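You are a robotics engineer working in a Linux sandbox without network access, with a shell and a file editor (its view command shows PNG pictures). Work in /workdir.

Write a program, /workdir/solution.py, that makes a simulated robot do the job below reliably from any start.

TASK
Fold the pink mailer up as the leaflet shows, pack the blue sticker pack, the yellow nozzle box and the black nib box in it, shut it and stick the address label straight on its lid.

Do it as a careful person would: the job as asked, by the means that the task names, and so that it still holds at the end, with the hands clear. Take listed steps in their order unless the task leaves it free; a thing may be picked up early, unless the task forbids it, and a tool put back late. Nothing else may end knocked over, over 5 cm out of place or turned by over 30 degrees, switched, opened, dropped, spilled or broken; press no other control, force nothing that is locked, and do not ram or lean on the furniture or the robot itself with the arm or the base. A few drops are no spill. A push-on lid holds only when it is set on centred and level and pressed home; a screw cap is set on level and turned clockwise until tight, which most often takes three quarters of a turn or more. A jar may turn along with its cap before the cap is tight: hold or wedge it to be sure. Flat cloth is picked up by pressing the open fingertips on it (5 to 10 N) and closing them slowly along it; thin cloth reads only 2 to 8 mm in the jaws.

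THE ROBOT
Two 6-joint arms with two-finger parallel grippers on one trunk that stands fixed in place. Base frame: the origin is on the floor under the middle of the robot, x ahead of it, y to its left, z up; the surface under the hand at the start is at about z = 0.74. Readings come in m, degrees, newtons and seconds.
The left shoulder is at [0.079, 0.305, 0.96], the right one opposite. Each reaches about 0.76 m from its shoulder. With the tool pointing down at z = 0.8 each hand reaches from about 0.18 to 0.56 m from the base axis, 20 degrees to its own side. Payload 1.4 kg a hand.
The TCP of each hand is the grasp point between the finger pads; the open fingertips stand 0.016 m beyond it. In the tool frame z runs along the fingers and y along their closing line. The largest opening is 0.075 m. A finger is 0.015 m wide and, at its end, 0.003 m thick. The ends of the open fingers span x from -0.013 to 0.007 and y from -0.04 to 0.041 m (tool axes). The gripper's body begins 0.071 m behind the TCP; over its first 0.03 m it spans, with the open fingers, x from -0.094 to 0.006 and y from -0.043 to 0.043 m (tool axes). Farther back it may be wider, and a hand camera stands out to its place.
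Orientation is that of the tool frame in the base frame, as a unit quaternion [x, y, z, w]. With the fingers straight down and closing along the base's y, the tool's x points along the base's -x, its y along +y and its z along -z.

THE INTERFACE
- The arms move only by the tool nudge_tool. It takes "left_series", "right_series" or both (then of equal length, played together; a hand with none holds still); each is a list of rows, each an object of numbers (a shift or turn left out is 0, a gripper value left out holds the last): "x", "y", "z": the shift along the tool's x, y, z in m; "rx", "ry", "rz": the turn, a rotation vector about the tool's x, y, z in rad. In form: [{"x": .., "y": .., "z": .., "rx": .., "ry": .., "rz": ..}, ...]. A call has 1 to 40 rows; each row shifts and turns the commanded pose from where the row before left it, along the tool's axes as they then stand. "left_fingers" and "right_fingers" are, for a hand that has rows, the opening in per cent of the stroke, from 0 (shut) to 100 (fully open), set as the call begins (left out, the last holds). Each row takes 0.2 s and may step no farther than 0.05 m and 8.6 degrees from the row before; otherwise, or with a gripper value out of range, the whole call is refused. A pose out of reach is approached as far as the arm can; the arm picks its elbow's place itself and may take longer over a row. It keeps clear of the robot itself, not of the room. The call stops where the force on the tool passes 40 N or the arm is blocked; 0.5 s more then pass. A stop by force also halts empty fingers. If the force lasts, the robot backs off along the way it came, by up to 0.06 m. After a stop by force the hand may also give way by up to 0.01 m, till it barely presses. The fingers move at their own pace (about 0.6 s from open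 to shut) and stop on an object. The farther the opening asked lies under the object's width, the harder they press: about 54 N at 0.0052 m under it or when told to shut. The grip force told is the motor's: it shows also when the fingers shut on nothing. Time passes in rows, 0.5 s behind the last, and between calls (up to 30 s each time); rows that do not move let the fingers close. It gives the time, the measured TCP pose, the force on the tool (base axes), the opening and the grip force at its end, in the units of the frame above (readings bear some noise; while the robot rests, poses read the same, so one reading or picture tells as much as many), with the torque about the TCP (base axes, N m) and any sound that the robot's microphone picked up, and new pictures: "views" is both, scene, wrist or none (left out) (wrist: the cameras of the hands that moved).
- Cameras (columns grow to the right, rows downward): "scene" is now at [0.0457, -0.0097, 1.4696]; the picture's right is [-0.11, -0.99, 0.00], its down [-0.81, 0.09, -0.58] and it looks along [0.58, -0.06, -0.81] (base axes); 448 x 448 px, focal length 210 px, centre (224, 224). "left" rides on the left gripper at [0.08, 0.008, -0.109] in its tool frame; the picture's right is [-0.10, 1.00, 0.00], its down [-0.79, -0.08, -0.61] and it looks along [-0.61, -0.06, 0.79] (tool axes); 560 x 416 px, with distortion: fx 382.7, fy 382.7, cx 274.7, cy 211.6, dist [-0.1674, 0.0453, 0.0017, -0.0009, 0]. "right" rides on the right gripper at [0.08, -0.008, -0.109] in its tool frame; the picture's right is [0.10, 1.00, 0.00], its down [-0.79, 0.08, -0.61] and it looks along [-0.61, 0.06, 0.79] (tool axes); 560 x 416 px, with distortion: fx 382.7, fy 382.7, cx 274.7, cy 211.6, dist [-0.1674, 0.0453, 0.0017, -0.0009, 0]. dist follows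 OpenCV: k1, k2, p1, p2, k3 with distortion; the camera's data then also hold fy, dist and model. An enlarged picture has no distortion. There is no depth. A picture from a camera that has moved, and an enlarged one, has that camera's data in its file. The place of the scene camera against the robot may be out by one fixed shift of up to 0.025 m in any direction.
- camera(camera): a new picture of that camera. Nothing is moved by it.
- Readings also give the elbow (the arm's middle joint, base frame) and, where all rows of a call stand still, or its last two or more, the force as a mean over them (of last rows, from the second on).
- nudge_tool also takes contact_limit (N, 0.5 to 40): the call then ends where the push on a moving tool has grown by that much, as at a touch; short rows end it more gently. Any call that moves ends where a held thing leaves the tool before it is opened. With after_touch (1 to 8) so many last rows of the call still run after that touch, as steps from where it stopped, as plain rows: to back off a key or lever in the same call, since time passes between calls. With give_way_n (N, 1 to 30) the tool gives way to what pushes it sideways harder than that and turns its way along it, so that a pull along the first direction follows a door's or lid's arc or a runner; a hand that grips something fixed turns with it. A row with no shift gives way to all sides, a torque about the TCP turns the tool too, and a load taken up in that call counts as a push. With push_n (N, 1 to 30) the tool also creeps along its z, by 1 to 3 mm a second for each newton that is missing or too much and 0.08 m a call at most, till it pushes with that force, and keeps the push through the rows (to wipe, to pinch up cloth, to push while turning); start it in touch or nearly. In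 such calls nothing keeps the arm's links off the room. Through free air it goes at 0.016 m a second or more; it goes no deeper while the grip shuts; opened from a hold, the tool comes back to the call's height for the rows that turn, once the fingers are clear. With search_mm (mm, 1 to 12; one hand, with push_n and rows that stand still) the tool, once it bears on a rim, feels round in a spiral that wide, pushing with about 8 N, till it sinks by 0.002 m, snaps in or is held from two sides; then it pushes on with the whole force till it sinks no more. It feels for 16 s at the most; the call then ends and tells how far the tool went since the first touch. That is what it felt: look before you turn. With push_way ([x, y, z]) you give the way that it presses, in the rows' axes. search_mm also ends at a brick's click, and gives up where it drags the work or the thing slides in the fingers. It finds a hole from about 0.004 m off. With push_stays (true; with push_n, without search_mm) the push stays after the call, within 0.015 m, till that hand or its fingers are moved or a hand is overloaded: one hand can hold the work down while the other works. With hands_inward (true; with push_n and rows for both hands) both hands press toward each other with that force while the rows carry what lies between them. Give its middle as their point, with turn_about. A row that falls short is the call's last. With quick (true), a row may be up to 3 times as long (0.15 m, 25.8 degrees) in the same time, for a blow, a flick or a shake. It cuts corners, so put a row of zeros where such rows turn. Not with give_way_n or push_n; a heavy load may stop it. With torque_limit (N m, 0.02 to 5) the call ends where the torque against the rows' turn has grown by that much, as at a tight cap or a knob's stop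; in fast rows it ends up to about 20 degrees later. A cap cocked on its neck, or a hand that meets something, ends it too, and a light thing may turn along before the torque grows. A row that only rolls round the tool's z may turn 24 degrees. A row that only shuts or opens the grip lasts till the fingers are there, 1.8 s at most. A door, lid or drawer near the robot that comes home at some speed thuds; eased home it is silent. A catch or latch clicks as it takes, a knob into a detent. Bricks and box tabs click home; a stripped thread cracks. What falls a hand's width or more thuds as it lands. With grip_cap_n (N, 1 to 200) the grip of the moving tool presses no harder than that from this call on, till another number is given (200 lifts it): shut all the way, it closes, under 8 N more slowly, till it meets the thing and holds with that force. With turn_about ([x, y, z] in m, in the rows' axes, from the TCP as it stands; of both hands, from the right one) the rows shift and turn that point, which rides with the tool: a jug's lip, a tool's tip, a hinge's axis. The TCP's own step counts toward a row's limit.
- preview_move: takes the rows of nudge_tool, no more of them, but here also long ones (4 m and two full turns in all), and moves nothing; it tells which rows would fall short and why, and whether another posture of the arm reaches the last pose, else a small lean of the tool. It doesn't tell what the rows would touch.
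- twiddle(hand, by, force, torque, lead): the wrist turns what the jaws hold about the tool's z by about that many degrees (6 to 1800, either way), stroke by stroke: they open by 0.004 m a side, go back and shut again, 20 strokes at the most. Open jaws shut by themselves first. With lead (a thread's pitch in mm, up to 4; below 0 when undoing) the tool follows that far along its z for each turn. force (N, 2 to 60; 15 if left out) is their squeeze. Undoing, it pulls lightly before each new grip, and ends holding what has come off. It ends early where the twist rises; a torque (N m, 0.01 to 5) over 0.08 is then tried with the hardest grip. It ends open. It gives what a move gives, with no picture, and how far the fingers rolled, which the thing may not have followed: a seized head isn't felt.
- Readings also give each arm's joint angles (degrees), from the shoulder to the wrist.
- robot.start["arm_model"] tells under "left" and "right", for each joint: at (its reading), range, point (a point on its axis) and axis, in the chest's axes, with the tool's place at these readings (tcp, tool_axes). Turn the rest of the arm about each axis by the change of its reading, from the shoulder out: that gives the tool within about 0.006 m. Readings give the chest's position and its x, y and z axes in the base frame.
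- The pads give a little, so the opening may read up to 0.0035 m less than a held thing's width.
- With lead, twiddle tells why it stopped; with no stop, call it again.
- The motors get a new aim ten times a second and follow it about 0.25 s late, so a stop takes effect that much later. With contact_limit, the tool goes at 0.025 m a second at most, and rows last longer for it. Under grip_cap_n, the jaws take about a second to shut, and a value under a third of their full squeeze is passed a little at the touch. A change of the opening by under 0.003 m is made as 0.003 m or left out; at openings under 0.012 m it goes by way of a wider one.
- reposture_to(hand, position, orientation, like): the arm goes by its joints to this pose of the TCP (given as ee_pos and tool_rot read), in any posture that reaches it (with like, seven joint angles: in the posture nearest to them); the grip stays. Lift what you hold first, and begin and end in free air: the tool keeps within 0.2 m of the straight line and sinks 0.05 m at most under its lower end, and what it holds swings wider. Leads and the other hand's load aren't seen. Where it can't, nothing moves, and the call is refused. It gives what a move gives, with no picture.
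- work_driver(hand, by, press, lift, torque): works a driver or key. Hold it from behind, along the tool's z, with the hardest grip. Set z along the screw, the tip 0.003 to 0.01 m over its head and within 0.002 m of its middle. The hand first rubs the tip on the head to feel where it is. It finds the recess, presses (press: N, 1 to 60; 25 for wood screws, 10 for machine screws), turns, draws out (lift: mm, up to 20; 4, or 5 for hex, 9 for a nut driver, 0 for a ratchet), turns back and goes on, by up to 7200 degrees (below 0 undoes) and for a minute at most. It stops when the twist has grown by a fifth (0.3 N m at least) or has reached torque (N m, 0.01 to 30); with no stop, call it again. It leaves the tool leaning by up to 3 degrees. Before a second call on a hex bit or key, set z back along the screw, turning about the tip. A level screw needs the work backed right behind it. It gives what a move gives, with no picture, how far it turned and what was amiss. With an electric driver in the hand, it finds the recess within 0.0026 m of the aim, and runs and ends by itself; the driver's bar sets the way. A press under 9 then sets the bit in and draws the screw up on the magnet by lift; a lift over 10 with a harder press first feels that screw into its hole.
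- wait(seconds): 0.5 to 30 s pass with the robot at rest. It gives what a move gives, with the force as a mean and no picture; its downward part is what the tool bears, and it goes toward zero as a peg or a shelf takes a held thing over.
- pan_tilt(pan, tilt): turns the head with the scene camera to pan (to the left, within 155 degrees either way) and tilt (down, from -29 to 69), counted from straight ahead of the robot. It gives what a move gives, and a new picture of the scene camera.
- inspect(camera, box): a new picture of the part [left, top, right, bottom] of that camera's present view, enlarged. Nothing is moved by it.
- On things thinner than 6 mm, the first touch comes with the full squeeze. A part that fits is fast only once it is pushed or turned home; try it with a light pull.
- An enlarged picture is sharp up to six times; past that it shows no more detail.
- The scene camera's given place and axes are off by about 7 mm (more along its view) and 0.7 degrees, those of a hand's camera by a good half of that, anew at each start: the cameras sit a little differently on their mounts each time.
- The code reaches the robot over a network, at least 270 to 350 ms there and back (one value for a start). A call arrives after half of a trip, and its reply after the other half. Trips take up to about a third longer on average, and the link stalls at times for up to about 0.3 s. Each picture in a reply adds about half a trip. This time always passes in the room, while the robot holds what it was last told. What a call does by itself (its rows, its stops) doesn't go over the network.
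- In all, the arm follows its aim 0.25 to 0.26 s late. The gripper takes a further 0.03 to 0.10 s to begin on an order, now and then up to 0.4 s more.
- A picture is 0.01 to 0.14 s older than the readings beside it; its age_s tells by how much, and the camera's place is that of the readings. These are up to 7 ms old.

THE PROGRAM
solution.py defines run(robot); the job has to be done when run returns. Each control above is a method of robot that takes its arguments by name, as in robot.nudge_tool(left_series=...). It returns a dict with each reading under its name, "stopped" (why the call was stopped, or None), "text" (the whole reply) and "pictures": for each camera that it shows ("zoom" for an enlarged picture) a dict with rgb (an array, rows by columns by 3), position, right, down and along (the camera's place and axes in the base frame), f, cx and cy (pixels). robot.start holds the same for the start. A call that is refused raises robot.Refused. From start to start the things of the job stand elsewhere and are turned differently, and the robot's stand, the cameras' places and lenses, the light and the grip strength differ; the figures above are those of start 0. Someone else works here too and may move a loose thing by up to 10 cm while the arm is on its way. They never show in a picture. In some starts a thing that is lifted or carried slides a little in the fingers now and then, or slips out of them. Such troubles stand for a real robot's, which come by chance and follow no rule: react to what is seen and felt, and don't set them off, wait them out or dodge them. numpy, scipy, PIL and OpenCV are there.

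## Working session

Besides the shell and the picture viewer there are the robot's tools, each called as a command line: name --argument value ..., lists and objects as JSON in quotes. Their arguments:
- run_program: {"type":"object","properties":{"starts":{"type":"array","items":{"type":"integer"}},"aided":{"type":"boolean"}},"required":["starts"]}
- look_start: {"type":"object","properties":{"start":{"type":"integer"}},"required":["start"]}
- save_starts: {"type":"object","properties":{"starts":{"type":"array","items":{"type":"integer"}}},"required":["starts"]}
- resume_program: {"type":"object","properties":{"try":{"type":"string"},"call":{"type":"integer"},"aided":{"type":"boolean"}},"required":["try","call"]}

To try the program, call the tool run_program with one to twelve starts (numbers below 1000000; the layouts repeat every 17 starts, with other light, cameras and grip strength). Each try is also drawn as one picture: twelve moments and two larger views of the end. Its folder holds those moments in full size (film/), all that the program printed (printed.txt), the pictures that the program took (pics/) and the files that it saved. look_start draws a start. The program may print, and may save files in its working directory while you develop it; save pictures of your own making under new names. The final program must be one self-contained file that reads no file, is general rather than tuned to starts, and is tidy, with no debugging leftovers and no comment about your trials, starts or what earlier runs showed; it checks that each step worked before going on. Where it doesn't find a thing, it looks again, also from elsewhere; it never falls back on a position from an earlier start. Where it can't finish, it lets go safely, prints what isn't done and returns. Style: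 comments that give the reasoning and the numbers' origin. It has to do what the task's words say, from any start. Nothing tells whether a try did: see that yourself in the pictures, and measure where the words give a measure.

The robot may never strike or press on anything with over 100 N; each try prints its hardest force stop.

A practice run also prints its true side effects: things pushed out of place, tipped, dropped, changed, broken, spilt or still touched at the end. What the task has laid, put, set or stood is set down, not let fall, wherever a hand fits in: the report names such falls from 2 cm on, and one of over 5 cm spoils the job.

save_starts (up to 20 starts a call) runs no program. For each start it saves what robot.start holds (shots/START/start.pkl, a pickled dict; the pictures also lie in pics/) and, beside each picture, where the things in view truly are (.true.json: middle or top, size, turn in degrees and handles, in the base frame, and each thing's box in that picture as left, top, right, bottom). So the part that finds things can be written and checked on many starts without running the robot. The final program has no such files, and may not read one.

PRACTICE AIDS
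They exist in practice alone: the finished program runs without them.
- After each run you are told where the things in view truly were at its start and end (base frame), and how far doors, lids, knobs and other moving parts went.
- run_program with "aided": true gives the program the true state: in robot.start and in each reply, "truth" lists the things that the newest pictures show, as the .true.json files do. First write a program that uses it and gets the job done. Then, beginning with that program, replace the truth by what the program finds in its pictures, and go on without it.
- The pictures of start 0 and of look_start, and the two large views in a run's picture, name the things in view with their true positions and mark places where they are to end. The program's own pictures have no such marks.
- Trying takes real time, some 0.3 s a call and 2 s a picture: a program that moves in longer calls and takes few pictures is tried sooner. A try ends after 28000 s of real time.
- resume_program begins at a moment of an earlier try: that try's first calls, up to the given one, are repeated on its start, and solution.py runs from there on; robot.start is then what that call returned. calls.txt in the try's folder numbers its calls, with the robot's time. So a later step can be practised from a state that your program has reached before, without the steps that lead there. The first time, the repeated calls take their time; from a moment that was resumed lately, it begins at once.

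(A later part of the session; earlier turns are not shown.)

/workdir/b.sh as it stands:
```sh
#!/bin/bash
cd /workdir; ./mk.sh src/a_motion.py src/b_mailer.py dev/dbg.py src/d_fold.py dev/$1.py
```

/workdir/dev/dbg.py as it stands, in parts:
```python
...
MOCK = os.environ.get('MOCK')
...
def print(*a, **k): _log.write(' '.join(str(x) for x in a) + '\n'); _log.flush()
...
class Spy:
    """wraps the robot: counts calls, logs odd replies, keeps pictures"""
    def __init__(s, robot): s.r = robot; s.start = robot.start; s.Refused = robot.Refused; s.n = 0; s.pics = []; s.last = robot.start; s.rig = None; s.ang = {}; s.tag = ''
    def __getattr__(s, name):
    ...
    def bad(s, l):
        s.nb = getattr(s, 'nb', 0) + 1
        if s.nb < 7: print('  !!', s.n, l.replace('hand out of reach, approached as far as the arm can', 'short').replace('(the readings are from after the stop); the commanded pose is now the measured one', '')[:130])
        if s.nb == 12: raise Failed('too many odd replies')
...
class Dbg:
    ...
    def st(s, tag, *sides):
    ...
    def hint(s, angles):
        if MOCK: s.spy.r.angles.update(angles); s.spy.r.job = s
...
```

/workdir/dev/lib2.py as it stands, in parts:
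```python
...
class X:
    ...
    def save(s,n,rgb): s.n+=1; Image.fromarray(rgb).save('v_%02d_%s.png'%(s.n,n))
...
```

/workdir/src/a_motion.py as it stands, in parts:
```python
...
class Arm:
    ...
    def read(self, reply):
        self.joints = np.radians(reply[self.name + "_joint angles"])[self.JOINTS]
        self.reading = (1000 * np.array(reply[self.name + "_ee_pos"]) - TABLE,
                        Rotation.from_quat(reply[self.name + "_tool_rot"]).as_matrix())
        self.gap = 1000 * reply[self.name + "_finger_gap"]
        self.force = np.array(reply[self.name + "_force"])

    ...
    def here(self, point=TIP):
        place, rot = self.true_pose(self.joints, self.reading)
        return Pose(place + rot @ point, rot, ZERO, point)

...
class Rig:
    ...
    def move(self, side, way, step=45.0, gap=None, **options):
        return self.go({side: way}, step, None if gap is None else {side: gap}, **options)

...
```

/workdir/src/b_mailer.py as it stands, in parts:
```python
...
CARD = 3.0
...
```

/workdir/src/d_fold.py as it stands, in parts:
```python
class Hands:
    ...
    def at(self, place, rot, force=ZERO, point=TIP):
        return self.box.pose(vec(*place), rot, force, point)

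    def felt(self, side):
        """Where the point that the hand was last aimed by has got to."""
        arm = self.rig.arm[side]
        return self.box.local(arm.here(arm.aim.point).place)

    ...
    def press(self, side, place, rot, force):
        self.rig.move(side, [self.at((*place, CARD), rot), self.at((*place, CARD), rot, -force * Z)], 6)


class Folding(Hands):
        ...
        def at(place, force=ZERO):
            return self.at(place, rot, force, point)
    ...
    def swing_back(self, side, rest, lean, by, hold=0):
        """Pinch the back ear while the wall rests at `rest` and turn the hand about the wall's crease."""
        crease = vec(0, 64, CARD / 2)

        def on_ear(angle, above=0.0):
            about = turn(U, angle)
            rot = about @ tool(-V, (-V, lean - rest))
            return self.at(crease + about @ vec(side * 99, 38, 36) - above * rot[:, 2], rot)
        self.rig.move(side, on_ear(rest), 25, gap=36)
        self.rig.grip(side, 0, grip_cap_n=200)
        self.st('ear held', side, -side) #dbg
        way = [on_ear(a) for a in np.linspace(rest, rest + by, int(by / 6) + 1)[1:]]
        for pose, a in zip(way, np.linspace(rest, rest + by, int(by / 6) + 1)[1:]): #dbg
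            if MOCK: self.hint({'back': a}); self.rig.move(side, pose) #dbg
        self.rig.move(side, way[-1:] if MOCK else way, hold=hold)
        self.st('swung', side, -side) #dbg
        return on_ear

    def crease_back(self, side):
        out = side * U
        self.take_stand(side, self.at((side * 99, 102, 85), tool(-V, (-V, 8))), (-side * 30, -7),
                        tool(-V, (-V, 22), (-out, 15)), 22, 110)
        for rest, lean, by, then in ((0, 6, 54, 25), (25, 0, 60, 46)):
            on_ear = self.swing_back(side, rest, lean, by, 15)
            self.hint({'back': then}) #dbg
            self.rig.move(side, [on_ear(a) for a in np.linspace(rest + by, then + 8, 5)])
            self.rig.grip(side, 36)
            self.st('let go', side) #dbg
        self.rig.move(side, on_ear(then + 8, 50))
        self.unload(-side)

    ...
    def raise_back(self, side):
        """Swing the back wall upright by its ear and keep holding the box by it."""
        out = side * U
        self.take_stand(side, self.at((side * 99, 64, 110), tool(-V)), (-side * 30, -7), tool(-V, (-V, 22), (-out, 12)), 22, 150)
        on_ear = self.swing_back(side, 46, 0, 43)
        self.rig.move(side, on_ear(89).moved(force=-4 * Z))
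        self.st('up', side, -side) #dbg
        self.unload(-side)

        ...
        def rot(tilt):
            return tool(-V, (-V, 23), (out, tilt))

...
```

```bash
cd /workdir; sed -i "s/s.nb = getattr(s, 'nb', 0) + 1/s.nb += 1/; s/s.n = 0; s.pics = \[\]/s.n = s.nb = 0; s.pics = []/" dev/dbg.py; cut -c1-200 runs/025_start9/log.txt | tail -22; ls runs/025_start9/film
```

```text
== drag: call 6 t=14
[7] hop 
[8] hold r(25,39,3.3)F(4,3,28)g0 
[10] touch l(-171,91,1.0)F(-1,1,9)g40 
[11] edge l(-145,94,3.2)F(-6,-6,6)g40 
[12] top l(-119,94,51.0)F(-10,-7,5)g40 r(25,39,3.3)F(4,2,28)g0 Lbe=53
[15] before l(-169,93,13.5)F(-1,-1,0)g0 Lbe=23
[16] flat l(-66,91,10.0)F(-3,-0,14)g0 r(25,39,3.4)F(4,2,27)g0 Lbe=172
[17] rest l(-130,93,95.3)F(-3,-4,-1)g0 Lbe=91
== bearL: call 18 t=43
[19] hop  |3,1 y0 t0
[20] hold l(-31,35,3.6)F(-7,-5,39)g0  |3,1 y0 t0
[22] touch r(168,92,0.4)F(1,8,7)g40  |3,1 y0 t0
[23] edge r(157,93,1.0)F(7,5,4)g40  |3,1 y0 t0
[24] top r(131,93,50.2)F(6,-7,5)g40 l(-31,35,3.9)F(-3,-1,36)g0 Rbe=55 |3,1 y0 t0
[27] before r(172,91,13.5)F(1,0,1)g0 Rbe=25 |3,1 y0 t0
[28] flat r(62,92,8.9)F(1,5,13)g0 l(-31,35,3.9)F(-5,-2,36)g0 Rbe=172 |3,1 y0 t0
[29] rest r(130,92,96.8)F(1,1,-2)g0 Rbe=91 |3,1 y0 t0
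== bearR: call 30 t=71
[31] hop 
[34] ear held r(95,100,37.9)F(-2,6,2)g2 l(-34,-12,5.3)F(-2,-2,34)g0 Rbe=89
[35] swung r(95,69,70.1)F(0,-4,11)g2 l(-34,-12,5.2)F(-2,-1,33)g0 bW=32
00_0s.png
01_7s.png
02_17s.png
03_22s.png
04_29s.png
05_41s.png
06_46s.png
07_58s.png
08_67s.png
09_74s.png
10_85s.png
11_89s.png
```

```bash
cd /workdir; python3 -c "
from PIL import Image
ims=[Image.open('runs/025_start9/film/'+f) for f in ('10_85s.png','11_89s.png')]
o=Image.new('RGB',(1400,700))
for i,m in enumerate(ims): o.paste(m.crop((240,100,460,320)).resize((700,700),Image.BICUBIC),(700*i,0))
o.save('pics/m1.png')"
```

```text
(no output)
```

View /workdir/pics/m1.png

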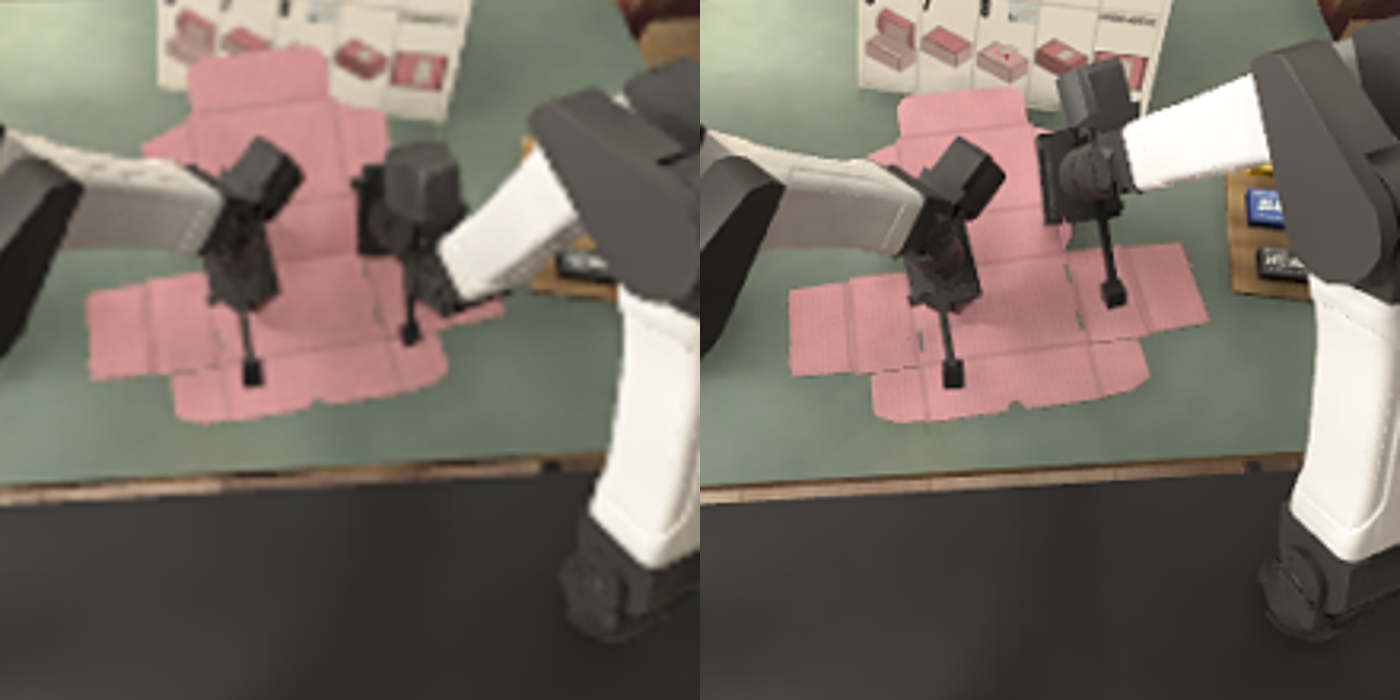

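```bash
cd /workdir; cp /tmp/a.py dev/a.py; python3 dev/a.py
```

```text
30 [ 18.2  28.4 113.3   9.   96.5  11.5] 0 {'cam': 103, 'stalk': 124, 'm6': 190, 'm5': 221, 'l4': 226, 'fore': 267} [ 97.5   9.8 278.7]
40 [ 19.3  24.6 125.4  -9.   99.1  11.1] 0 {'cam': 76, 'stalk': 98, 'm6': 177, 'm5': 216, 'l4': 221, 'fore': 252} [ 99.3 -28.3 267.1]
50 [ 20.5  23.9 135.8 -28.6 101.8  10.1] 0 {'cam': 48, 'stalk': 72, 'm6': 160, 'm5': 206, 'l4': 212, 'fore': 231} [101.5 -63.7 249.1]
60 [ 21.8  27.6 144.  -50.5 104.5   8.6] 0 {'cam': 20, 'stalk': 45, 'm6': 140, 'm5': 192, 'l4': 189, 'fore': 206} [103.9 -95.5 225.1]
```

```bash
cd /workdir; python3 - <<'EOF'
p='/workdir/src/d_fold.py'; s=open(p).read()
s=s.replace("""            if MOCK: self.hint({'back': a}); self.rig.move(side, pose) #dbg
        self.rig.move(side, way[-1:] if MOCK else way, hold=hold)
""","""            self.hint({'back': a}); self.rig.move(side, pose); self.st(f'{a:.0f} tau{np.degrees(np.arccos(-self.rig.arm[side].here().rot[2,2])):.0f}', side) #dbg
        self.rig.move(side, way[-1:], hold=hold)
""")
s=s.replace("((0, 6, 54, 25), (25, 0, 60, 46))","((0, 2, 50, 23), (23, 0, 50, 39))").replace("self.swing_back(side, 46, 0, 43)","self.swing_back(side, 40, -2, 49)")
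s=s.replace("""        self.rig.move(side, [self.at((*place, CARD), rot), self.at((*place, CARD), rot, -force * Z)], 6)
""","""        self.rig.move(side, [self.at((*place, 8), rot), self.at((*place, CARD), rot, -5 * Z)], 6, hold=1)
        self.rig.move(side, self.at((*place, self.felt(side)[2]), rot, (4 - force) * Z))
""")
open(p,'w').write(s)
EOF
./b.sh x1; python3 dev/mock.py 9 400,-90 | sed -n '4,8p'; cat runs/025_start9/calls.txt | sed -n '29,31p'; ls state | tail -3
```

```text
back0
  ear held plates=0(r:f+b/('back ear', 1))
front
  hop arms=9(plate/f+b)
  before card=9(l:plate/('back ear', -1))
29 69.4 s nudge_tool
30 71.2 s nudge_tool
31 74.1 s nudge_tool
9_14.3.pkl
9_42.6.pkl
9_71.2.pkl
```

resume_program --try "025_start9" --call 30 --aided true

```text
start 9: the program ran to its end; ended at 177 s after 55 calls; force stops 0; side effects: mo box is still touched; picture: runs/026_start9/film.png
truly, at the start (base frame, m): pink mailer middle [0.432, -0.023, 0.741], turned -64.0 degrees; blue sticker pack middle [0.521, -0.464, 0.756], turned -101.0 degrees; pink mailer inside top [0.435, -0.022, 0.743], turned -64.0 degrees; yellow nozzle box middle [0.605, -0.48, 0.756], turned -101.0 degrees; black nib box middle [0.438, -0.447, 0.756], turned -101.0 degrees; address label middle [0.372, 0.33, 0.815], turned -106.0 degrees; label feeder middle [0.409, 0.319, 0.777], turned -106.0 degrees; pink mailer left inner wall middle [0.339, 0.172, 0.741], turned to 0.0 degrees (shut 90.0, open 0.0); pink mailer left wall top middle [0.355, 0.137, 0.741], turned to 0.0 degrees (shut 90.0, open 0.0); order goods board middle [0.521, -0.464, 0.744], turned -101.0 degrees; pink mailer left outer wall middle [0.372, 0.102, 0.741], turned to 0.0 degrees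 (shut 90.0, open 0.0); pink mailer left back ear middle [0.465, 0.135, 0.741], turned to 0.0 degrees (shut 90.0, open 0.0); pink mailer left front ear middle [0.288, 0.05, 0.741], turned to -0.0 degrees (shut 90.0, open 0.0); pink mailer left lid wing middle [0.559, 0.169, 0.741], turned to 0.0 degrees (shut 90.0, open 0.0)
truly, at the end (base frame, m): pink mailer middle [0.419, -0.083, 0.741], turned -82.0 degrees; pink mailer inside top [0.423, -0.083, 0.743], turned -82.0 degrees; yellow nozzle box middle [0.605, -0.48, 0.756], turned -101.0 degrees; address label middle [0.372, 0.33, 0.815], turned -106.0 degrees; pink mailer back wall middle [0.513, -0.07, 0.759], turned to 30.3 degrees (shut 90.0, open 0.0); pink mailer left back ear middle [0.483, 0.026, 0.784], turned to 90.9 degrees (shut 90.0, open 0.0); pink mailer right front ear middle [0.339, -0.225, 0.742], turned to 0.1 degrees (shut 90.0, open 0.0); pink mailer front wall middle [0.32, -0.097, 0.742], turned to 0.4 degrees (shut 90.0, open 0.0); pink mailer left outer wall middle [0.399, 0.054, 0.742], turned to 0.6 degrees (shut 90.0, open 0.0); pink mailer right back ear middle [0.511, -0.172, 0.784], turned to 88.6 degrees (shut 90.0, open 0.0); pink mailer lid middle [0.597, -0.058, 0.808], turned to -0.8 degrees (shut 90.0, open 0.0); pink mailer right outer wall middle [0.438, -0.221, 0.742], turned to 0.2 degrees (shut 90.0, open 0.0); pink mailer left wall top middle [0.394, 0.093, 0.742], turned to 0.5 degrees (shut 90.0, open 0.0); pink mailer left front ear middle [0.304, 0.031, 0.742], turned to 1.2 degrees (shut 90.0, open 0.0); pink mailer right wall top middle [0.443, -0.259, 0.742], turned to 0.0 degrees (shut 90.0, open 0.0); pink mailer left lid wing middle [0.58, 0.059, 0.809],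 turned to 0.4 degrees (shut 90.0, open 0.0)
truly, parts that move: pink mailer left inner wall turns from 90 (shut) to 0 (open) degrees: 0 at the start, 0 to 0 on the way, -0 at the end; pink mailer left wall top turns from 90 (shut) to 0 (open) degrees: 0 at the start, 0 to 1 on the way, 0.5 at the end; pink mailer left outer wall turns from 90 (shut) to 0 (open) degrees: 0 at the start, 0 to 12.8 on the way, 0.6 at the end; pink mailer left back ear turns from 90 (shut) to 0 (open) degrees: 0 at the start, 0 to 172 on the way, 90.9 at the end; pink mailer left front ear turns from 90 (shut) to 0 (open) degrees: -0 at the start, -0 to 12.1 on the way, 1.2 at the end; pink mailer left lid wing turns from 90 (shut) to 0 (open) degrees: 0 at the start, 0 to 0.4 on the way, 0.4 at the end; pink mailer right outer wall turns from 90 (shut) to 0 (open) degrees: 0 at the start, -0.1 to 0.2 on the way, 0.2 at the end; pink mailer right wall top turns from 90 (shut) to 0 (open) degrees: 0 at the start, 0 to 0.2 on the way, 0 at the end
```

```bash
cd /workdir; cut -c1-200 runs/026_start9/log.txt
```

```text
resumed after bearR 0.0
[31] hop 
[35] ear held r(93,107,28.1)F(-1,-12,-8)g2 l(-32,-6,15.1)F(-2,-2,23)g0 Lfe=3 Lo=3 Rbe=84 bW=3 |-0,6 y2 t3
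[36] 6 tau3 r(96,76,31.9)F(-4,10,-12)g2 Lfe=8 Lo=8 Rbe=79 bW=5 |-0,7 y2 t8
[37] 12 tau6 r(98,60,35.4)F(-4,9,-12)g2 Lfe=12 Lo=13 Rbe=74 bW=13 |1,11 y2 t13
[38] 19 tau17 r(100,76,39.2)F(-2,9,-11)g2 Lfe=7 Lo=8 Rbe=81 bW=20 |4,10 y1 t7
[39] 25 tau26 r(101,84,45.2)F(-0,9,-8)g2 Lfe=4 Lo=4 Rbe=85 bW=26 |8,5 y-1 t4
[40] 31 tau33 r(102,78,47.2)F(0,8,-8)g2 bW=32 |8,3 y-2 t3
[41] 38 tau39 r(102,72,49.2)F(-0,10,-9)g2 bW=38 |8,3 y-2 t3
[42] 44 tau45 r(103,66,49.9)F(2,4,-7)g2 Lfe=2 bW=44 |8,1 y-3 t2
[43] 50 tau52 r(103,60,50.1)F(2,5,-5)g2 Lo=2 Rbe=87 bW=51 |8,0 y-3 t2
[44] swung r(103,60,50.0)F(2,5,-5)g2 l(-25,-6,15.5)F(1,-1,20)g0  |8,0 y-3 t2
[46] let go r(101,76,51.9)F(0,2,-1)g36 Lo=0 Rbe=86 bW=19 |6,-1 y-3 t0
[48] ear held r(99,81,46.2)F(2,-13,-5)g2 l(-30,-7,14.1)F(-0,-1,22)g0 Rbe=88 bW=21 |3,4 y0 t1
[49] 29 tau2 r(101,61,43.3)F(-3,10,-10)g2 Lo=3 Rbe=86 bW=26 |3,5 y0 t3
[50] 36 tau12 r(98,73,50.3)F(-3,10,-8)g2 Lo=2 Rbe=88 bW=34 |3,5 y1 t1
[51] 42 tau18 r(98,68,49.8)F(0,3,-5)g2 bW=40 |4,5 y0 t0
[52] 48 tau25 r(98,62,50.7)F(-1,7,-5)g2 bW=46 |3,4 y0 t0
[53] 54 tau31 r(99,56,51.7)F(-2,6,-3)g2 bW=52 |3,4 y0 t0
[54] 60 tau37 r(98,51,51.6)F(-1,5,-0)g2 bW=58 |3,4 y0 t0
[55] 67 tau43 r(98,46,50.8)F(0,-2,9)g2 bW=65 |3,4 y0 t0
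[56] 73 tau50 r(98,41,50.2)F(0,-7,13)g2 bW=71 |4,5 y0 t0
[57] swung r(98,41,50.2)F(1,-6,13)g2 l(-29,-5,13.9)F(-1,1,19)g0  |4,5 y0 t0
[59] let go r(97,64,52.9)F(-0,3,-1)g36 bW=30 |3,4 y0 t0
== back0: call 61 t=119
[62] hop 
[64] hold l(7,22,14.1)F(2,1,19)g0 
[66] touch r(63,-148,1.4)F(-1,-2,30)g40 
[67] edge r(64,-136,4.3)F(-0,-9,12)g41 
[68] top r(63,-81,66.0)F(1,-3,0)g40 l(6,23,14.1)F(1,1,20)g0  |0,2 y1 t0
[71] touch r(65,-151,1.6)F(-0,-4,30)g40  |0,2 y1 t0
[72] edge r(67,-146,3.1)F(-0,-16,30)g39  |0,2 y1 t0
[73] top r(65,-92,66.3)F(0,-3,-0)g40 l(6,24,14.1)F(0,1,20)g0  |0,2 y1 t0
[76] touch r(65,-152,2.6)F(-1,-3,29)g40  |0,2 y1 t0
[77] edge r(67,-147,3.8)F(0,-14,20)g39  |0,2 y1 t0
[78] top r(64,-93,67.9)F(-0,-3,1)g40 l(6,24,14.1)F(1,1,20)g0  |-1,2 y1 t0
[81] touch r(62,-155,3.7)F(0,-1,23)g40  |-1,2 y1 t0
[82] edge r(62,-136,4.5)F(-0,-4,8)g41  |-1,2 y1 t0
[83] top r(60,-82,68.6)F(0,-2,0)g40 l(6,24,14.1)F(0,-1,19)g0  |-1,3 y1 t0
FAILED a flap does not lift off the table
```

```bash
cd /workdir; python3 - <<'EOF'
import pickle,numpy as np
for r in ('025','026'):
    P,st=pickle.load(open(f'runs/{r}_start9/keep.pkl','rb'))
    print(r,len(P),[ (k,st.get(k)) for k in ('t','left_ee_pos','right_ee_pos','left_force','chest position','left_joint angles')], 'arm_model' in st)
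    if P: print({k:v for k,v in P[-1]['r'].items() if k.startswith(('left','chest'))})
EOF
sed -n '28,40p' runs/026_start9/calls.txt; cat runs/026_start9/printed.txt | head; python3 -c "
from PIL import Image
Image.open('runs/026_start9/film.png').crop((0,600,1280,1000)).save('pics/m1.png')"
```

```text
025 0 [('t', 0.0), ('left_ee_pos', [0.3024, 0.3876, 0.9781]), ('right_ee_pos', [0.2383, -0.6067, 0.9572]), ('left_force', [0.1, 0.1, 0.4]), ('chest position', [-0.0, 0.0001, 0.96]), ('left_joint angles', [-16.8, 6.2, 0.0, 98.6, 75.5, 90.5, -16.7])] True
026 1 [('t', 71.2), ('left_ee_pos', [0.4437, -0.0394, 0.7681]), ('right_ee_pos', [0.5162, -0.199, 0.8515]), ('left_force', [-6.2, 10.2, 25.7]), ('chest position', [-0.0004, 0.0003, 0.96]), ('left_joint angles', [36.4, 48.9, 0.0, 88.8, 14.6, 84.7, 44.0])] True
{'left_ee_pos': [0.4359, -0.0704, 0.7661], 'left_tool_rot': [0.604, 0.743, -0.219, 0.187], 'left_force': [-0.7, 0.0, 20.4], 'left_wrist_torque': [0.1, 0.08, 0.03], 'left_finger_gap': 0.0, 'left_gripper_force': 40.5, 'left_joint angles': [39.4, 56.1, 0.0, 73.6, 27.0, 65.4, -33.6], 'left_elbow': [0.245, 0.1481, 1.107], "left joints allow a turn about the tool's z of": [80.0, -160.0], 'chest position': [-0.0001, 0.0001, 0.96], 'chest axes': [[1.0, 0.0, 0.0003], [0.0, 1.0, 0.0], [-0.0003, 0.0, 1.0]], 'left_mean force': [0.43, -0.46, 18.96]}
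28 66.8 s nudge_tool
29 69.4 s nudge_tool
30 71.2 s nudge_tool
31 74.1 s nudge_tool
32 75.5 s nudge_tool
33 76.9 s nudge_tool
34 78.2 s nudge_tool
35 80.0 s nudge_tool
36 81.0 s nudge_tool
37 82.1 s nudge_tool
38 83.2 s nudge_tool
39 84.2 s nudge_tool
40 85.2 s nudge_tool
```

View /workdir/pics/m1.png

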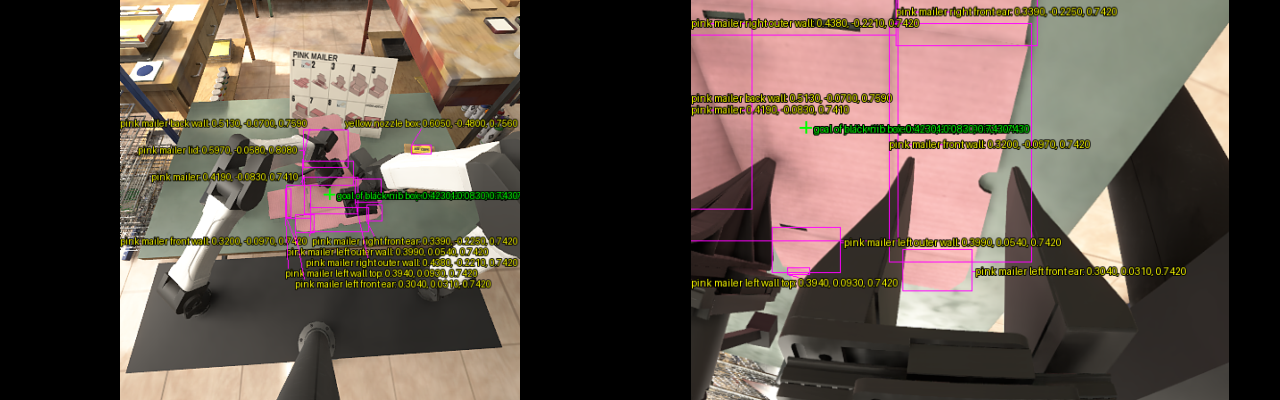

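```bash
cd /workdir; ls; wc -l src/*.py dev/*.py
```

```text
__pycache__
b.sh
dev
geo.py
last.sh
mk.sh
mont.py
pics
res.py
runs
shots
solution.py
src
start0
state
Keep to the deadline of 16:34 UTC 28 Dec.
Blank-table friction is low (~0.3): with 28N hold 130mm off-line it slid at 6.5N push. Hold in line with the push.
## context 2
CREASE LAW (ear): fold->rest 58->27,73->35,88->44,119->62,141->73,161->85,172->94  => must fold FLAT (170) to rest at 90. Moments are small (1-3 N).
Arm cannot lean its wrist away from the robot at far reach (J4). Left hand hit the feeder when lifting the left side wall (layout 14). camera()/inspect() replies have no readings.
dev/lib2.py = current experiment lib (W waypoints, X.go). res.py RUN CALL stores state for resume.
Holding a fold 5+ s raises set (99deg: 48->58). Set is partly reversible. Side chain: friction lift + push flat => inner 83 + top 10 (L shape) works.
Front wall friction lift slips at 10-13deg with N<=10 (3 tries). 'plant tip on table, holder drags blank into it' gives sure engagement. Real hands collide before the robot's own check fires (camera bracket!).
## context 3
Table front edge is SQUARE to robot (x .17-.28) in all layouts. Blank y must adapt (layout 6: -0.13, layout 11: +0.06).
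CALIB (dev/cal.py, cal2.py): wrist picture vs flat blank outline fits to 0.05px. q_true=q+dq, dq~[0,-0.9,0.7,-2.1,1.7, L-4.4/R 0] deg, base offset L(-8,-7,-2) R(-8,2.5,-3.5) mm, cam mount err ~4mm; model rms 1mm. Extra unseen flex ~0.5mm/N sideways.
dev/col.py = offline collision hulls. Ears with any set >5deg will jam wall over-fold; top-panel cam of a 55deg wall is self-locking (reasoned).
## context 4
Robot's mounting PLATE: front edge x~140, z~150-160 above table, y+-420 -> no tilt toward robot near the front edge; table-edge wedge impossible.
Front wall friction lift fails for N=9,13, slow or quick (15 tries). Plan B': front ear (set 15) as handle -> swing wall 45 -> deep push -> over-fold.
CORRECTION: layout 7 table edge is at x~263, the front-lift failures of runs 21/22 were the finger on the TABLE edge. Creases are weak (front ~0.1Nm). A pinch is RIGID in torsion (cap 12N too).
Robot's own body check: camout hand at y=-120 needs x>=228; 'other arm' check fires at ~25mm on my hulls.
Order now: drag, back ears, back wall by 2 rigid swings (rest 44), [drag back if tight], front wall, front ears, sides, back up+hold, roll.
  262 src/a_motion.py
   55 src/b_mailer.py
  265 src/d_fold.py
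    5 dev/a.py
   48 dev/cal.py
   25 dev/cal2.py
   37 dev/col.py
  107 dev/dbg.py
   30 dev/e1.py
   20 dev/e2.py
   25 dev/e3.py
   41 dev/e4.py
   17 dev/e5.py
   63 dev/e6.py
   65 dev/e7.py
   17 dev/e8.py
   26 dev/e9.py
   31 dev/kin.py
   24 dev/lay.py
   81 dev/lib0.py
   43 dev/lib1.py
  123 dev/lib2.py
   57 dev/mock.py
   12 dev/ov.py
   18 dev/prim.py
   12 dev/q.py
   38 dev/rect.py
   21 dev/stiff.py
   27 dev/x1.py
   44 dev/x2.py
 1639 total
```

```bash
cd /workdir; cat src/a_motion.py; cat src/b_mailer.py
```

```text
import numpy as np
import cv2
from scipy.ndimage import map_coordinates
from scipy.optimize import least_squares
from scipy.spatial.transform import Rotation

# All lengths are in mm, angles in degrees and forces in N. The world frame is the base frame
# lowered to the table top. The box frame has its origin under the middle of the mailer's floor,
# U to the right along the front wall, V toward the lid and Z up.
U, V, Z = np.eye(3)
ZERO = np.zeros(3)
TABLE = np.array([0.0, 0.0, 740.0])
LEFT, RIGHT = -1, 1                     # a side is the sign of its U coordinate
NAME = {LEFT: "left", RIGHT: "right"}
TIP = np.array([0.0, 0.0, 16.0])        # the fingertips in the tool frame
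OPEN = 75.0


class Failed(Exception):
    """A step did not work and cannot be mended."""


def vec(*values):
    return np.array(values, float)


def sin(angle):
    return np.sin(np.radians(angle))


def cos(angle):
    return np.cos(np.radians(angle))


def wrap(angle, period=360.0):
    return (angle + period / 2) % period - period / 2


def cross(a, b):
    """The cross product along the last axis, several times quicker than numpy's for small arrays."""
    return a[..., [1, 2, 0]] * b[..., [2, 0, 1]] - a[..., [2, 0, 1]] * b[..., [1, 2, 0]]


def spin(rotvec):
    """The matrix of a rotation vector in radians."""
    return cv2.Rodrigues(np.asarray(rotvec, float))[0]


def turn(axis, angle):
    return spin(np.radians(angle) * np.asarray(axis, float) / np.linalg.norm(axis))


def unspin(matrix):
    return Rotation.from_matrix(matrix).as_rotvec()


def tool(camera, *leans):
    """Fingers down with the hand camera toward `camera`; each (way, angle) tips the wrist that way."""
    rot = np.column_stack([camera, cross(-Z, camera), -Z])
    for way, angle in leans:
        rot = turn(cross(Z, way), angle) @ rot
    return rot


def finger(rot, way, gap):
    """The inner edge, in the tool frame, of the tip of the finger that lies toward `way`."""
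    return TIP + np.sign(rot[:, 1] @ way) * gap / 2 * V


class Frame:
    """A place and a turn on the table. Yaw 0 is square to the robot, with V pointing ahead."""

    def __init__(self, x, y, yaw):
        self.origin, self.yaw = vec(x, y, 0), yaw
        self.rot = turn(Z, yaw - 90)

    def world(self, points):
        return np.asarray(points) @ self.rot.T + self.origin

    def local(self, points):
        return (np.asarray(points) - self.origin) @ self.rot

    def pose(self, place, rot, force=ZERO, point=TIP):
        return Pose(self.world(place), self.rot @ rot, self.rot @ force, point)


class Pose:
    """The tool's `point` at `place`, turned by `rot` and pushing with `force`, in the world frame."""

    def __init__(self, place, rot, force=ZERO, point=TIP):
        self.place, self.rot, self.force, self.point = place, rot, force, point

    def at(self, point):
        return self.place + self.rot @ (point - self.point)

    def moved(self, shift=ZERO, force=ZERO):
        return Pose(self.place + shift, self.rot, force, self.point)

    def toward(self, other, share):
        start = self.at(other.point)
        return Pose(start + share * (other.place - start),
                    spin(share * unspin(other.rot @ self.rot.T)) @ self.rot,
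                    self.force + share * (other.force - self.force), other.point)


class Arm:
    """One arm: its kinematics, how it truly stands against its readings, and its last command."""

    JOINTS = [0, 1, 3, 4, 5, 6]         # the third of the seven listed joints is fixed
    # N mm per radian, measured by pressing on the table. Commanding the deflection that a force
    # causes lets a soft arm push with a known force and keep its fingertip in place.
    STIFFNESS = 1000 * vec(270, 430, 270, 18, 18, 11)

    def __init__(self, start, side):
        self.name = NAME[side]
        model = start["arm_model"][self.name]
        chest, axes = 1000 * np.array(start["chest position"]) - TABLE, np.array(start["chest axes"])
        self.home = np.radians(model["at"])[self.JOINTS]
        self.low, self.high = np.radians(model["range"])[self.JOINTS].T
        self.points = 1000 * np.array(model["point"])[self.JOINTS] @ axes + chest
        self.axes = np.array(model["axis"])[self.JOINTS] @ axes
        self.axes /= np.linalg.norm(self.axes, axis=1, keepdims=True)
        self.tcp = 1000 * np.array(model["tcp"]) @ axes + chest
        self.rot = spin(unspin((np.array(model["tool_axes"]) @ axes).T))
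        self.offsets = np.zeros(6)      # true joint angles less the read ones
        self.shift = np.zeros(3)        # true place of the shoulder less the modelled one
        self.mount = np.zeros(6)        # the hand camera's error on its mount: shift, rotation vector
        self.read(start)
        self.rebase()

    def read(self, reply):
        self.joints = np.radians(reply[self.name + "_joint angles"])[self.JOINTS]
        self.reading = (1000 * np.array(reply[self.name + "_ee_pos"]) - TABLE,
                        Rotation.from_quat(reply[self.name + "_tool_rot"]).as_matrix())
        self.gap = 1000 * reply[self.name + "_finger_gap"]
        self.force = np.array(reply[self.name + "_force"])

    def rebase(self):
        """After a stop the robot's command is the pose that it has reached."""
        self.command, self.aim, self.seed = self.reading, self.here(), self.joints + self.offsets

    def chain(self, joints):
        """The TCP, the tool's rotation, and a point and the axis of each joint."""
        rot, shift, points, axes = np.eye(3), ZERO, np.empty((6, 3)), np.empty((6, 3))
        for i in range(6):
            points[i], axes[i] = rot @ self.points[i] + shift, rot @ self.axes[i]
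            step = spin(axes[i] * (joints[i] - self.home[i]))
            rot, shift = step @ rot, step @ (shift - points[i]) + points[i]
        return rot @ self.tcp + shift, rot @ self.rot, points, axes

    def true_pose(self, joints, reading):
        """The read pose, corrected by what the joint offsets do to the model."""
        place, rot = self.chain(joints)[:2]
        true_place, true_rot = self.chain(joints + self.offsets)[:2]
        return reading[0] + true_place - place + self.shift, true_rot @ rot.T @ reading[1]

    def here(self, point=TIP):
        place, rot = self.true_pose(self.joints, self.reading)
        return Pose(place + rot @ point, rot, ZERO, point)

    def solve(self, pose, seed=None, margin=1.0):
        """True joint angles for a pose, `margin` degrees inside their limits, and the miss in mm."""
        joints = self.seed if seed is None else seed
        target, room = pose.at(ZERO) - self.shift, np.radians(margin)
        for _ in range(40):
            place, rot, points, axes = self.chain(joints)
            error = np.r_[target - place, 200 * unspin(pose.rot @ rot.T)]
            if np.linalg.norm(error) < 0.02:
                break
            jacobian = np.r_[cross(axes, place - points).T, 200 * axes.T]
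            step = jacobian.T @ np.linalg.solve(jacobian @ jacobian.T + 50 * np.eye(6), error)
            joints = np.clip(joints + step / max(1, np.abs(step).max() / 0.4),
                             self.low + self.offsets + room, self.high + self.offsets - room)
        return joints, np.linalg.norm(error)

    def order(self, pose):
        """The pose to command, in the robot's own terms, so that the tool truly gets to `pose`."""
        self.seed, self.miss = self.solve(pose)
        points, axes = self.chain(self.seed)[2:]
        bend = cross(axes, pose.place - self.shift - points) @ pose.force / self.STIFFNESS
        return self.chain(np.clip(self.seed - self.offsets + bend, self.low + 0.01, self.high - 0.01))[:2]


class Rig:
    """Both arms and the cameras, moved through lists of poses."""

    def __init__(self, robot):
        self.robot = robot
        self.arm = {side: Arm(robot.start, side) for side in NAME}
        self.reply = robot.start
        self.heard = ""

    def take(self, reply):
        self.reply = reply
        self.heard += reply["text"]
        for arm in self.arm.values():
            arm.read(reply)
        return reply

    def rows(self, ways, step):
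        """Commands for each hand along its way; the hands reach their n-th poses together."""
        commands = {side: [self.arm[side].command] for side in ways}
        for i in range(max(map(len, ways.values()))):
            legs = {side: (self.arm[side].aim, way[min(i, len(way) - 1)]) for side, way in ways.items()}
            count = 1
            for a, b in legs.values():
                length = max(np.linalg.norm(b.at(p) - a.at(p)) for p in (ZERO, b.point))
                angle = np.degrees(np.linalg.norm(unspin(b.rot @ a.rot.T)))
                # Forces are ramped by 5 N a row, so that the arm does not ring.
                count = max(count, length / step, angle / 7.5, np.linalg.norm(b.force - a.force) / 5)
            count = int(np.ceil(count - 1e-6))
            for k in range(1, count + 1):
                for side, (a, b) in legs.items():
                    commands[side].append(self.arm[side].order(a.toward(b, k / count)))
                    self.arm[side].aim = b
        rows = {side: [] for side in ways}
        for k in range(len(commands[side]) - 1):
            legs = {side: (*c[k], c[k + 1][0] - c[k][0], unspin(c[k][1].T @ c[k + 1][1]))
                    for side, c in commands.items()}
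            # A row may step 50 mm and 8.6 degrees (0.15 rad) at most.
            parts = int(max(max(np.linalg.norm(d) / 49, np.linalg.norm(w) / 0.147)
                            for _, _, d, w in legs.values())) + 1
            for side, (_, rot, shift, twist) in legs.items():
                for j in range(parts):
                    local = (rot @ spin(twist * j / parts)).T @ shift / 1000
                    rows[side].append(np.r_[local, twist] / parts)
        return rows

    def go(self, ways, step=45.0, gaps=None, hold=0, views=None, **options):
        """Move along `ways` (side: a pose or a list of them) at `step` mm a row, then rest `hold` rows.

        `gaps` (side: opening) are set as the move begins. Returns whether the move ran to its end.
        """
        ways = {side: way if isinstance(way, list) else [way] for side, way in ways.items()}
        rows = {side: r + [np.zeros(6)] * hold for side, r in self.rows(ways, step).items()}
        total = len(next(iter(rows.values())))
        for first in range(0, total, 40):
            call = dict(options, views=views) if views and first + 40 >= total else dict(options)
            for side, series in rows.items():
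                arm, series = self.arm[side], series[first:first + 40]
                call[arm.name + "_series"] = [dict(zip(("x", "y", "z", "rx", "ry", "rz"), map(float, row)))
                                              for row in series]
                if gaps and side in gaps:
                    call[arm.name + "_fingers"] = float(np.clip(100 * gaps[side] / OPEN, 0, 100))
                for row in series:
                    place, rot = arm.command
                    arm.command = place + rot @ (1000 * row[:3]), rot @ spin(row[3:])
            reply = self.take(self.robot.nudge_tool(**call))
            short = [side for side in rows if reply["stopped"] or NAME[side] + " hand out of reach" in reply["text"]]
            for side in short:
                self.arm[side].rebase()
            if short:
                return False
        return True

    def move(self, side, way, step=45.0, gap=None, **options):
        return self.go({side: way}, step, None if gap is None else {side: gap}, **options)

    def grip(self, side, gap, hold=3, **options):
        """Set the opening without moving. Returns the opening reached."""
        self.move(side, self.arm[side].aim, gap=gap, hold=hold, **options)
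        return self.arm[side].gap


# The blank's die line, measured in pictures: for each panel its parent, its crease (a point and the
# way in which the panel runs out from it) and its outline. Side panels are given for the right side.
CARD = 3.0
MIDDLE_PANELS = {
    "floor": (None, None, None, [(-103, -64), (103, -64), (103, 64), (-103, 64)]),
    "front": ("floor", (0, -64), (0, -1), [(-100, -135), (100, -135), (100, -64), (-100, -64)]),
    "back": ("floor", (0, 64), (0, 1), [(-100, 64), (100, 64), (100, 135), (-100, 135)]),
    "lid": ("back", (0, 135), (0, 1), [(-92.5, 135), (92.5, 135), (92.5, 260), (-92.5, 260)]),
    "tuck": ("lid", (0, 260), (0, 1), [(-87.7, 260), (87.7, 260), (87.7, 305.5), (82, 319.6), (67.7, 325.5),
                                       (-67.7, 325.5), (-82, 319.6), (-87.7, 305.5)]),
}
SIDE_PANELS = {
    "front ear": ("front", (100, 0), (1, 0), [(100, -134), (135, -131), (159.5, -117), (159.5, -66), (100, -66)]),
    "back ear": ("back", (100, 0), (1, 0), [(100, 66), (159.5, 66), (159.5, 117), (135, 131), (100, 134)]),
    "outer": ("floor", (103, 0), (1, 0), [(103, -65), (174.3, -65), (174.3, 65), (103, 65)]),
    "top": ("outer", (174.3, 0), (1, 0), [(174.3, -61), (181, -61), (181, 61), (174.3, 61)]),
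    "inner": ("top", (181, 0), (1, 0), [(181, -61), (249.4, -58), (249.4, 58), (181, 61)]),
    "wing": ("lid", (92.5, 0), (1, 0), [(92.5, 136), (112, 141), (130, 154), (144, 171), (154.5, 190),
                                        (154.5, 232), (92.5, 253)]),
}


def panel_table():
    """Panels by name, or by (name, side): parent, crease point, crease axis, outline."""
    table = {}
    for side, panels in ((None, MIDDLE_PANELS), (LEFT, SIDE_PANELS), (RIGHT, SIDE_PANELS)):
        mirror = vec(side or 1, 1, 1)
        for name, (parent, point, way, outline) in panels.items():
            corners = np.column_stack([outline, np.zeros(len(outline))]) * mirror
            crease = (vec(*point, CARD / 2) * mirror, cross(vec(*way, 0) * mirror, Z)) if parent else (None, None)
            table[(name, side) if side else name] = ((parent, side) if parent in SIDE_PANELS else parent,
                                                     *crease, corners[::side or 1])
    return table


PANELS = panel_table()


def fold(angles):
    """Rotation and shift of each panel in the box frame when the creases stand at `angles`."""
    placed = {"floor": (np.eye(3), ZERO)}
    for key, (parent, point, axis, _) in PANELS.items():
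        if parent:
            rot, shift = placed[parent]
            bend = turn(axis, angles.get(key, 0.0))
            placed[key] = rot @ bend, shift + rot @ (point - bend @ point)
    return placed


def slabs(angles):
    """The corners of each panel's two faces in the box frame."""
    return {key: np.r_[PANELS[key][3], PANELS[key][3] + CARD * Z] @ rot.T + shift
            for key, (rot, shift) in fold(angles).items()}
```

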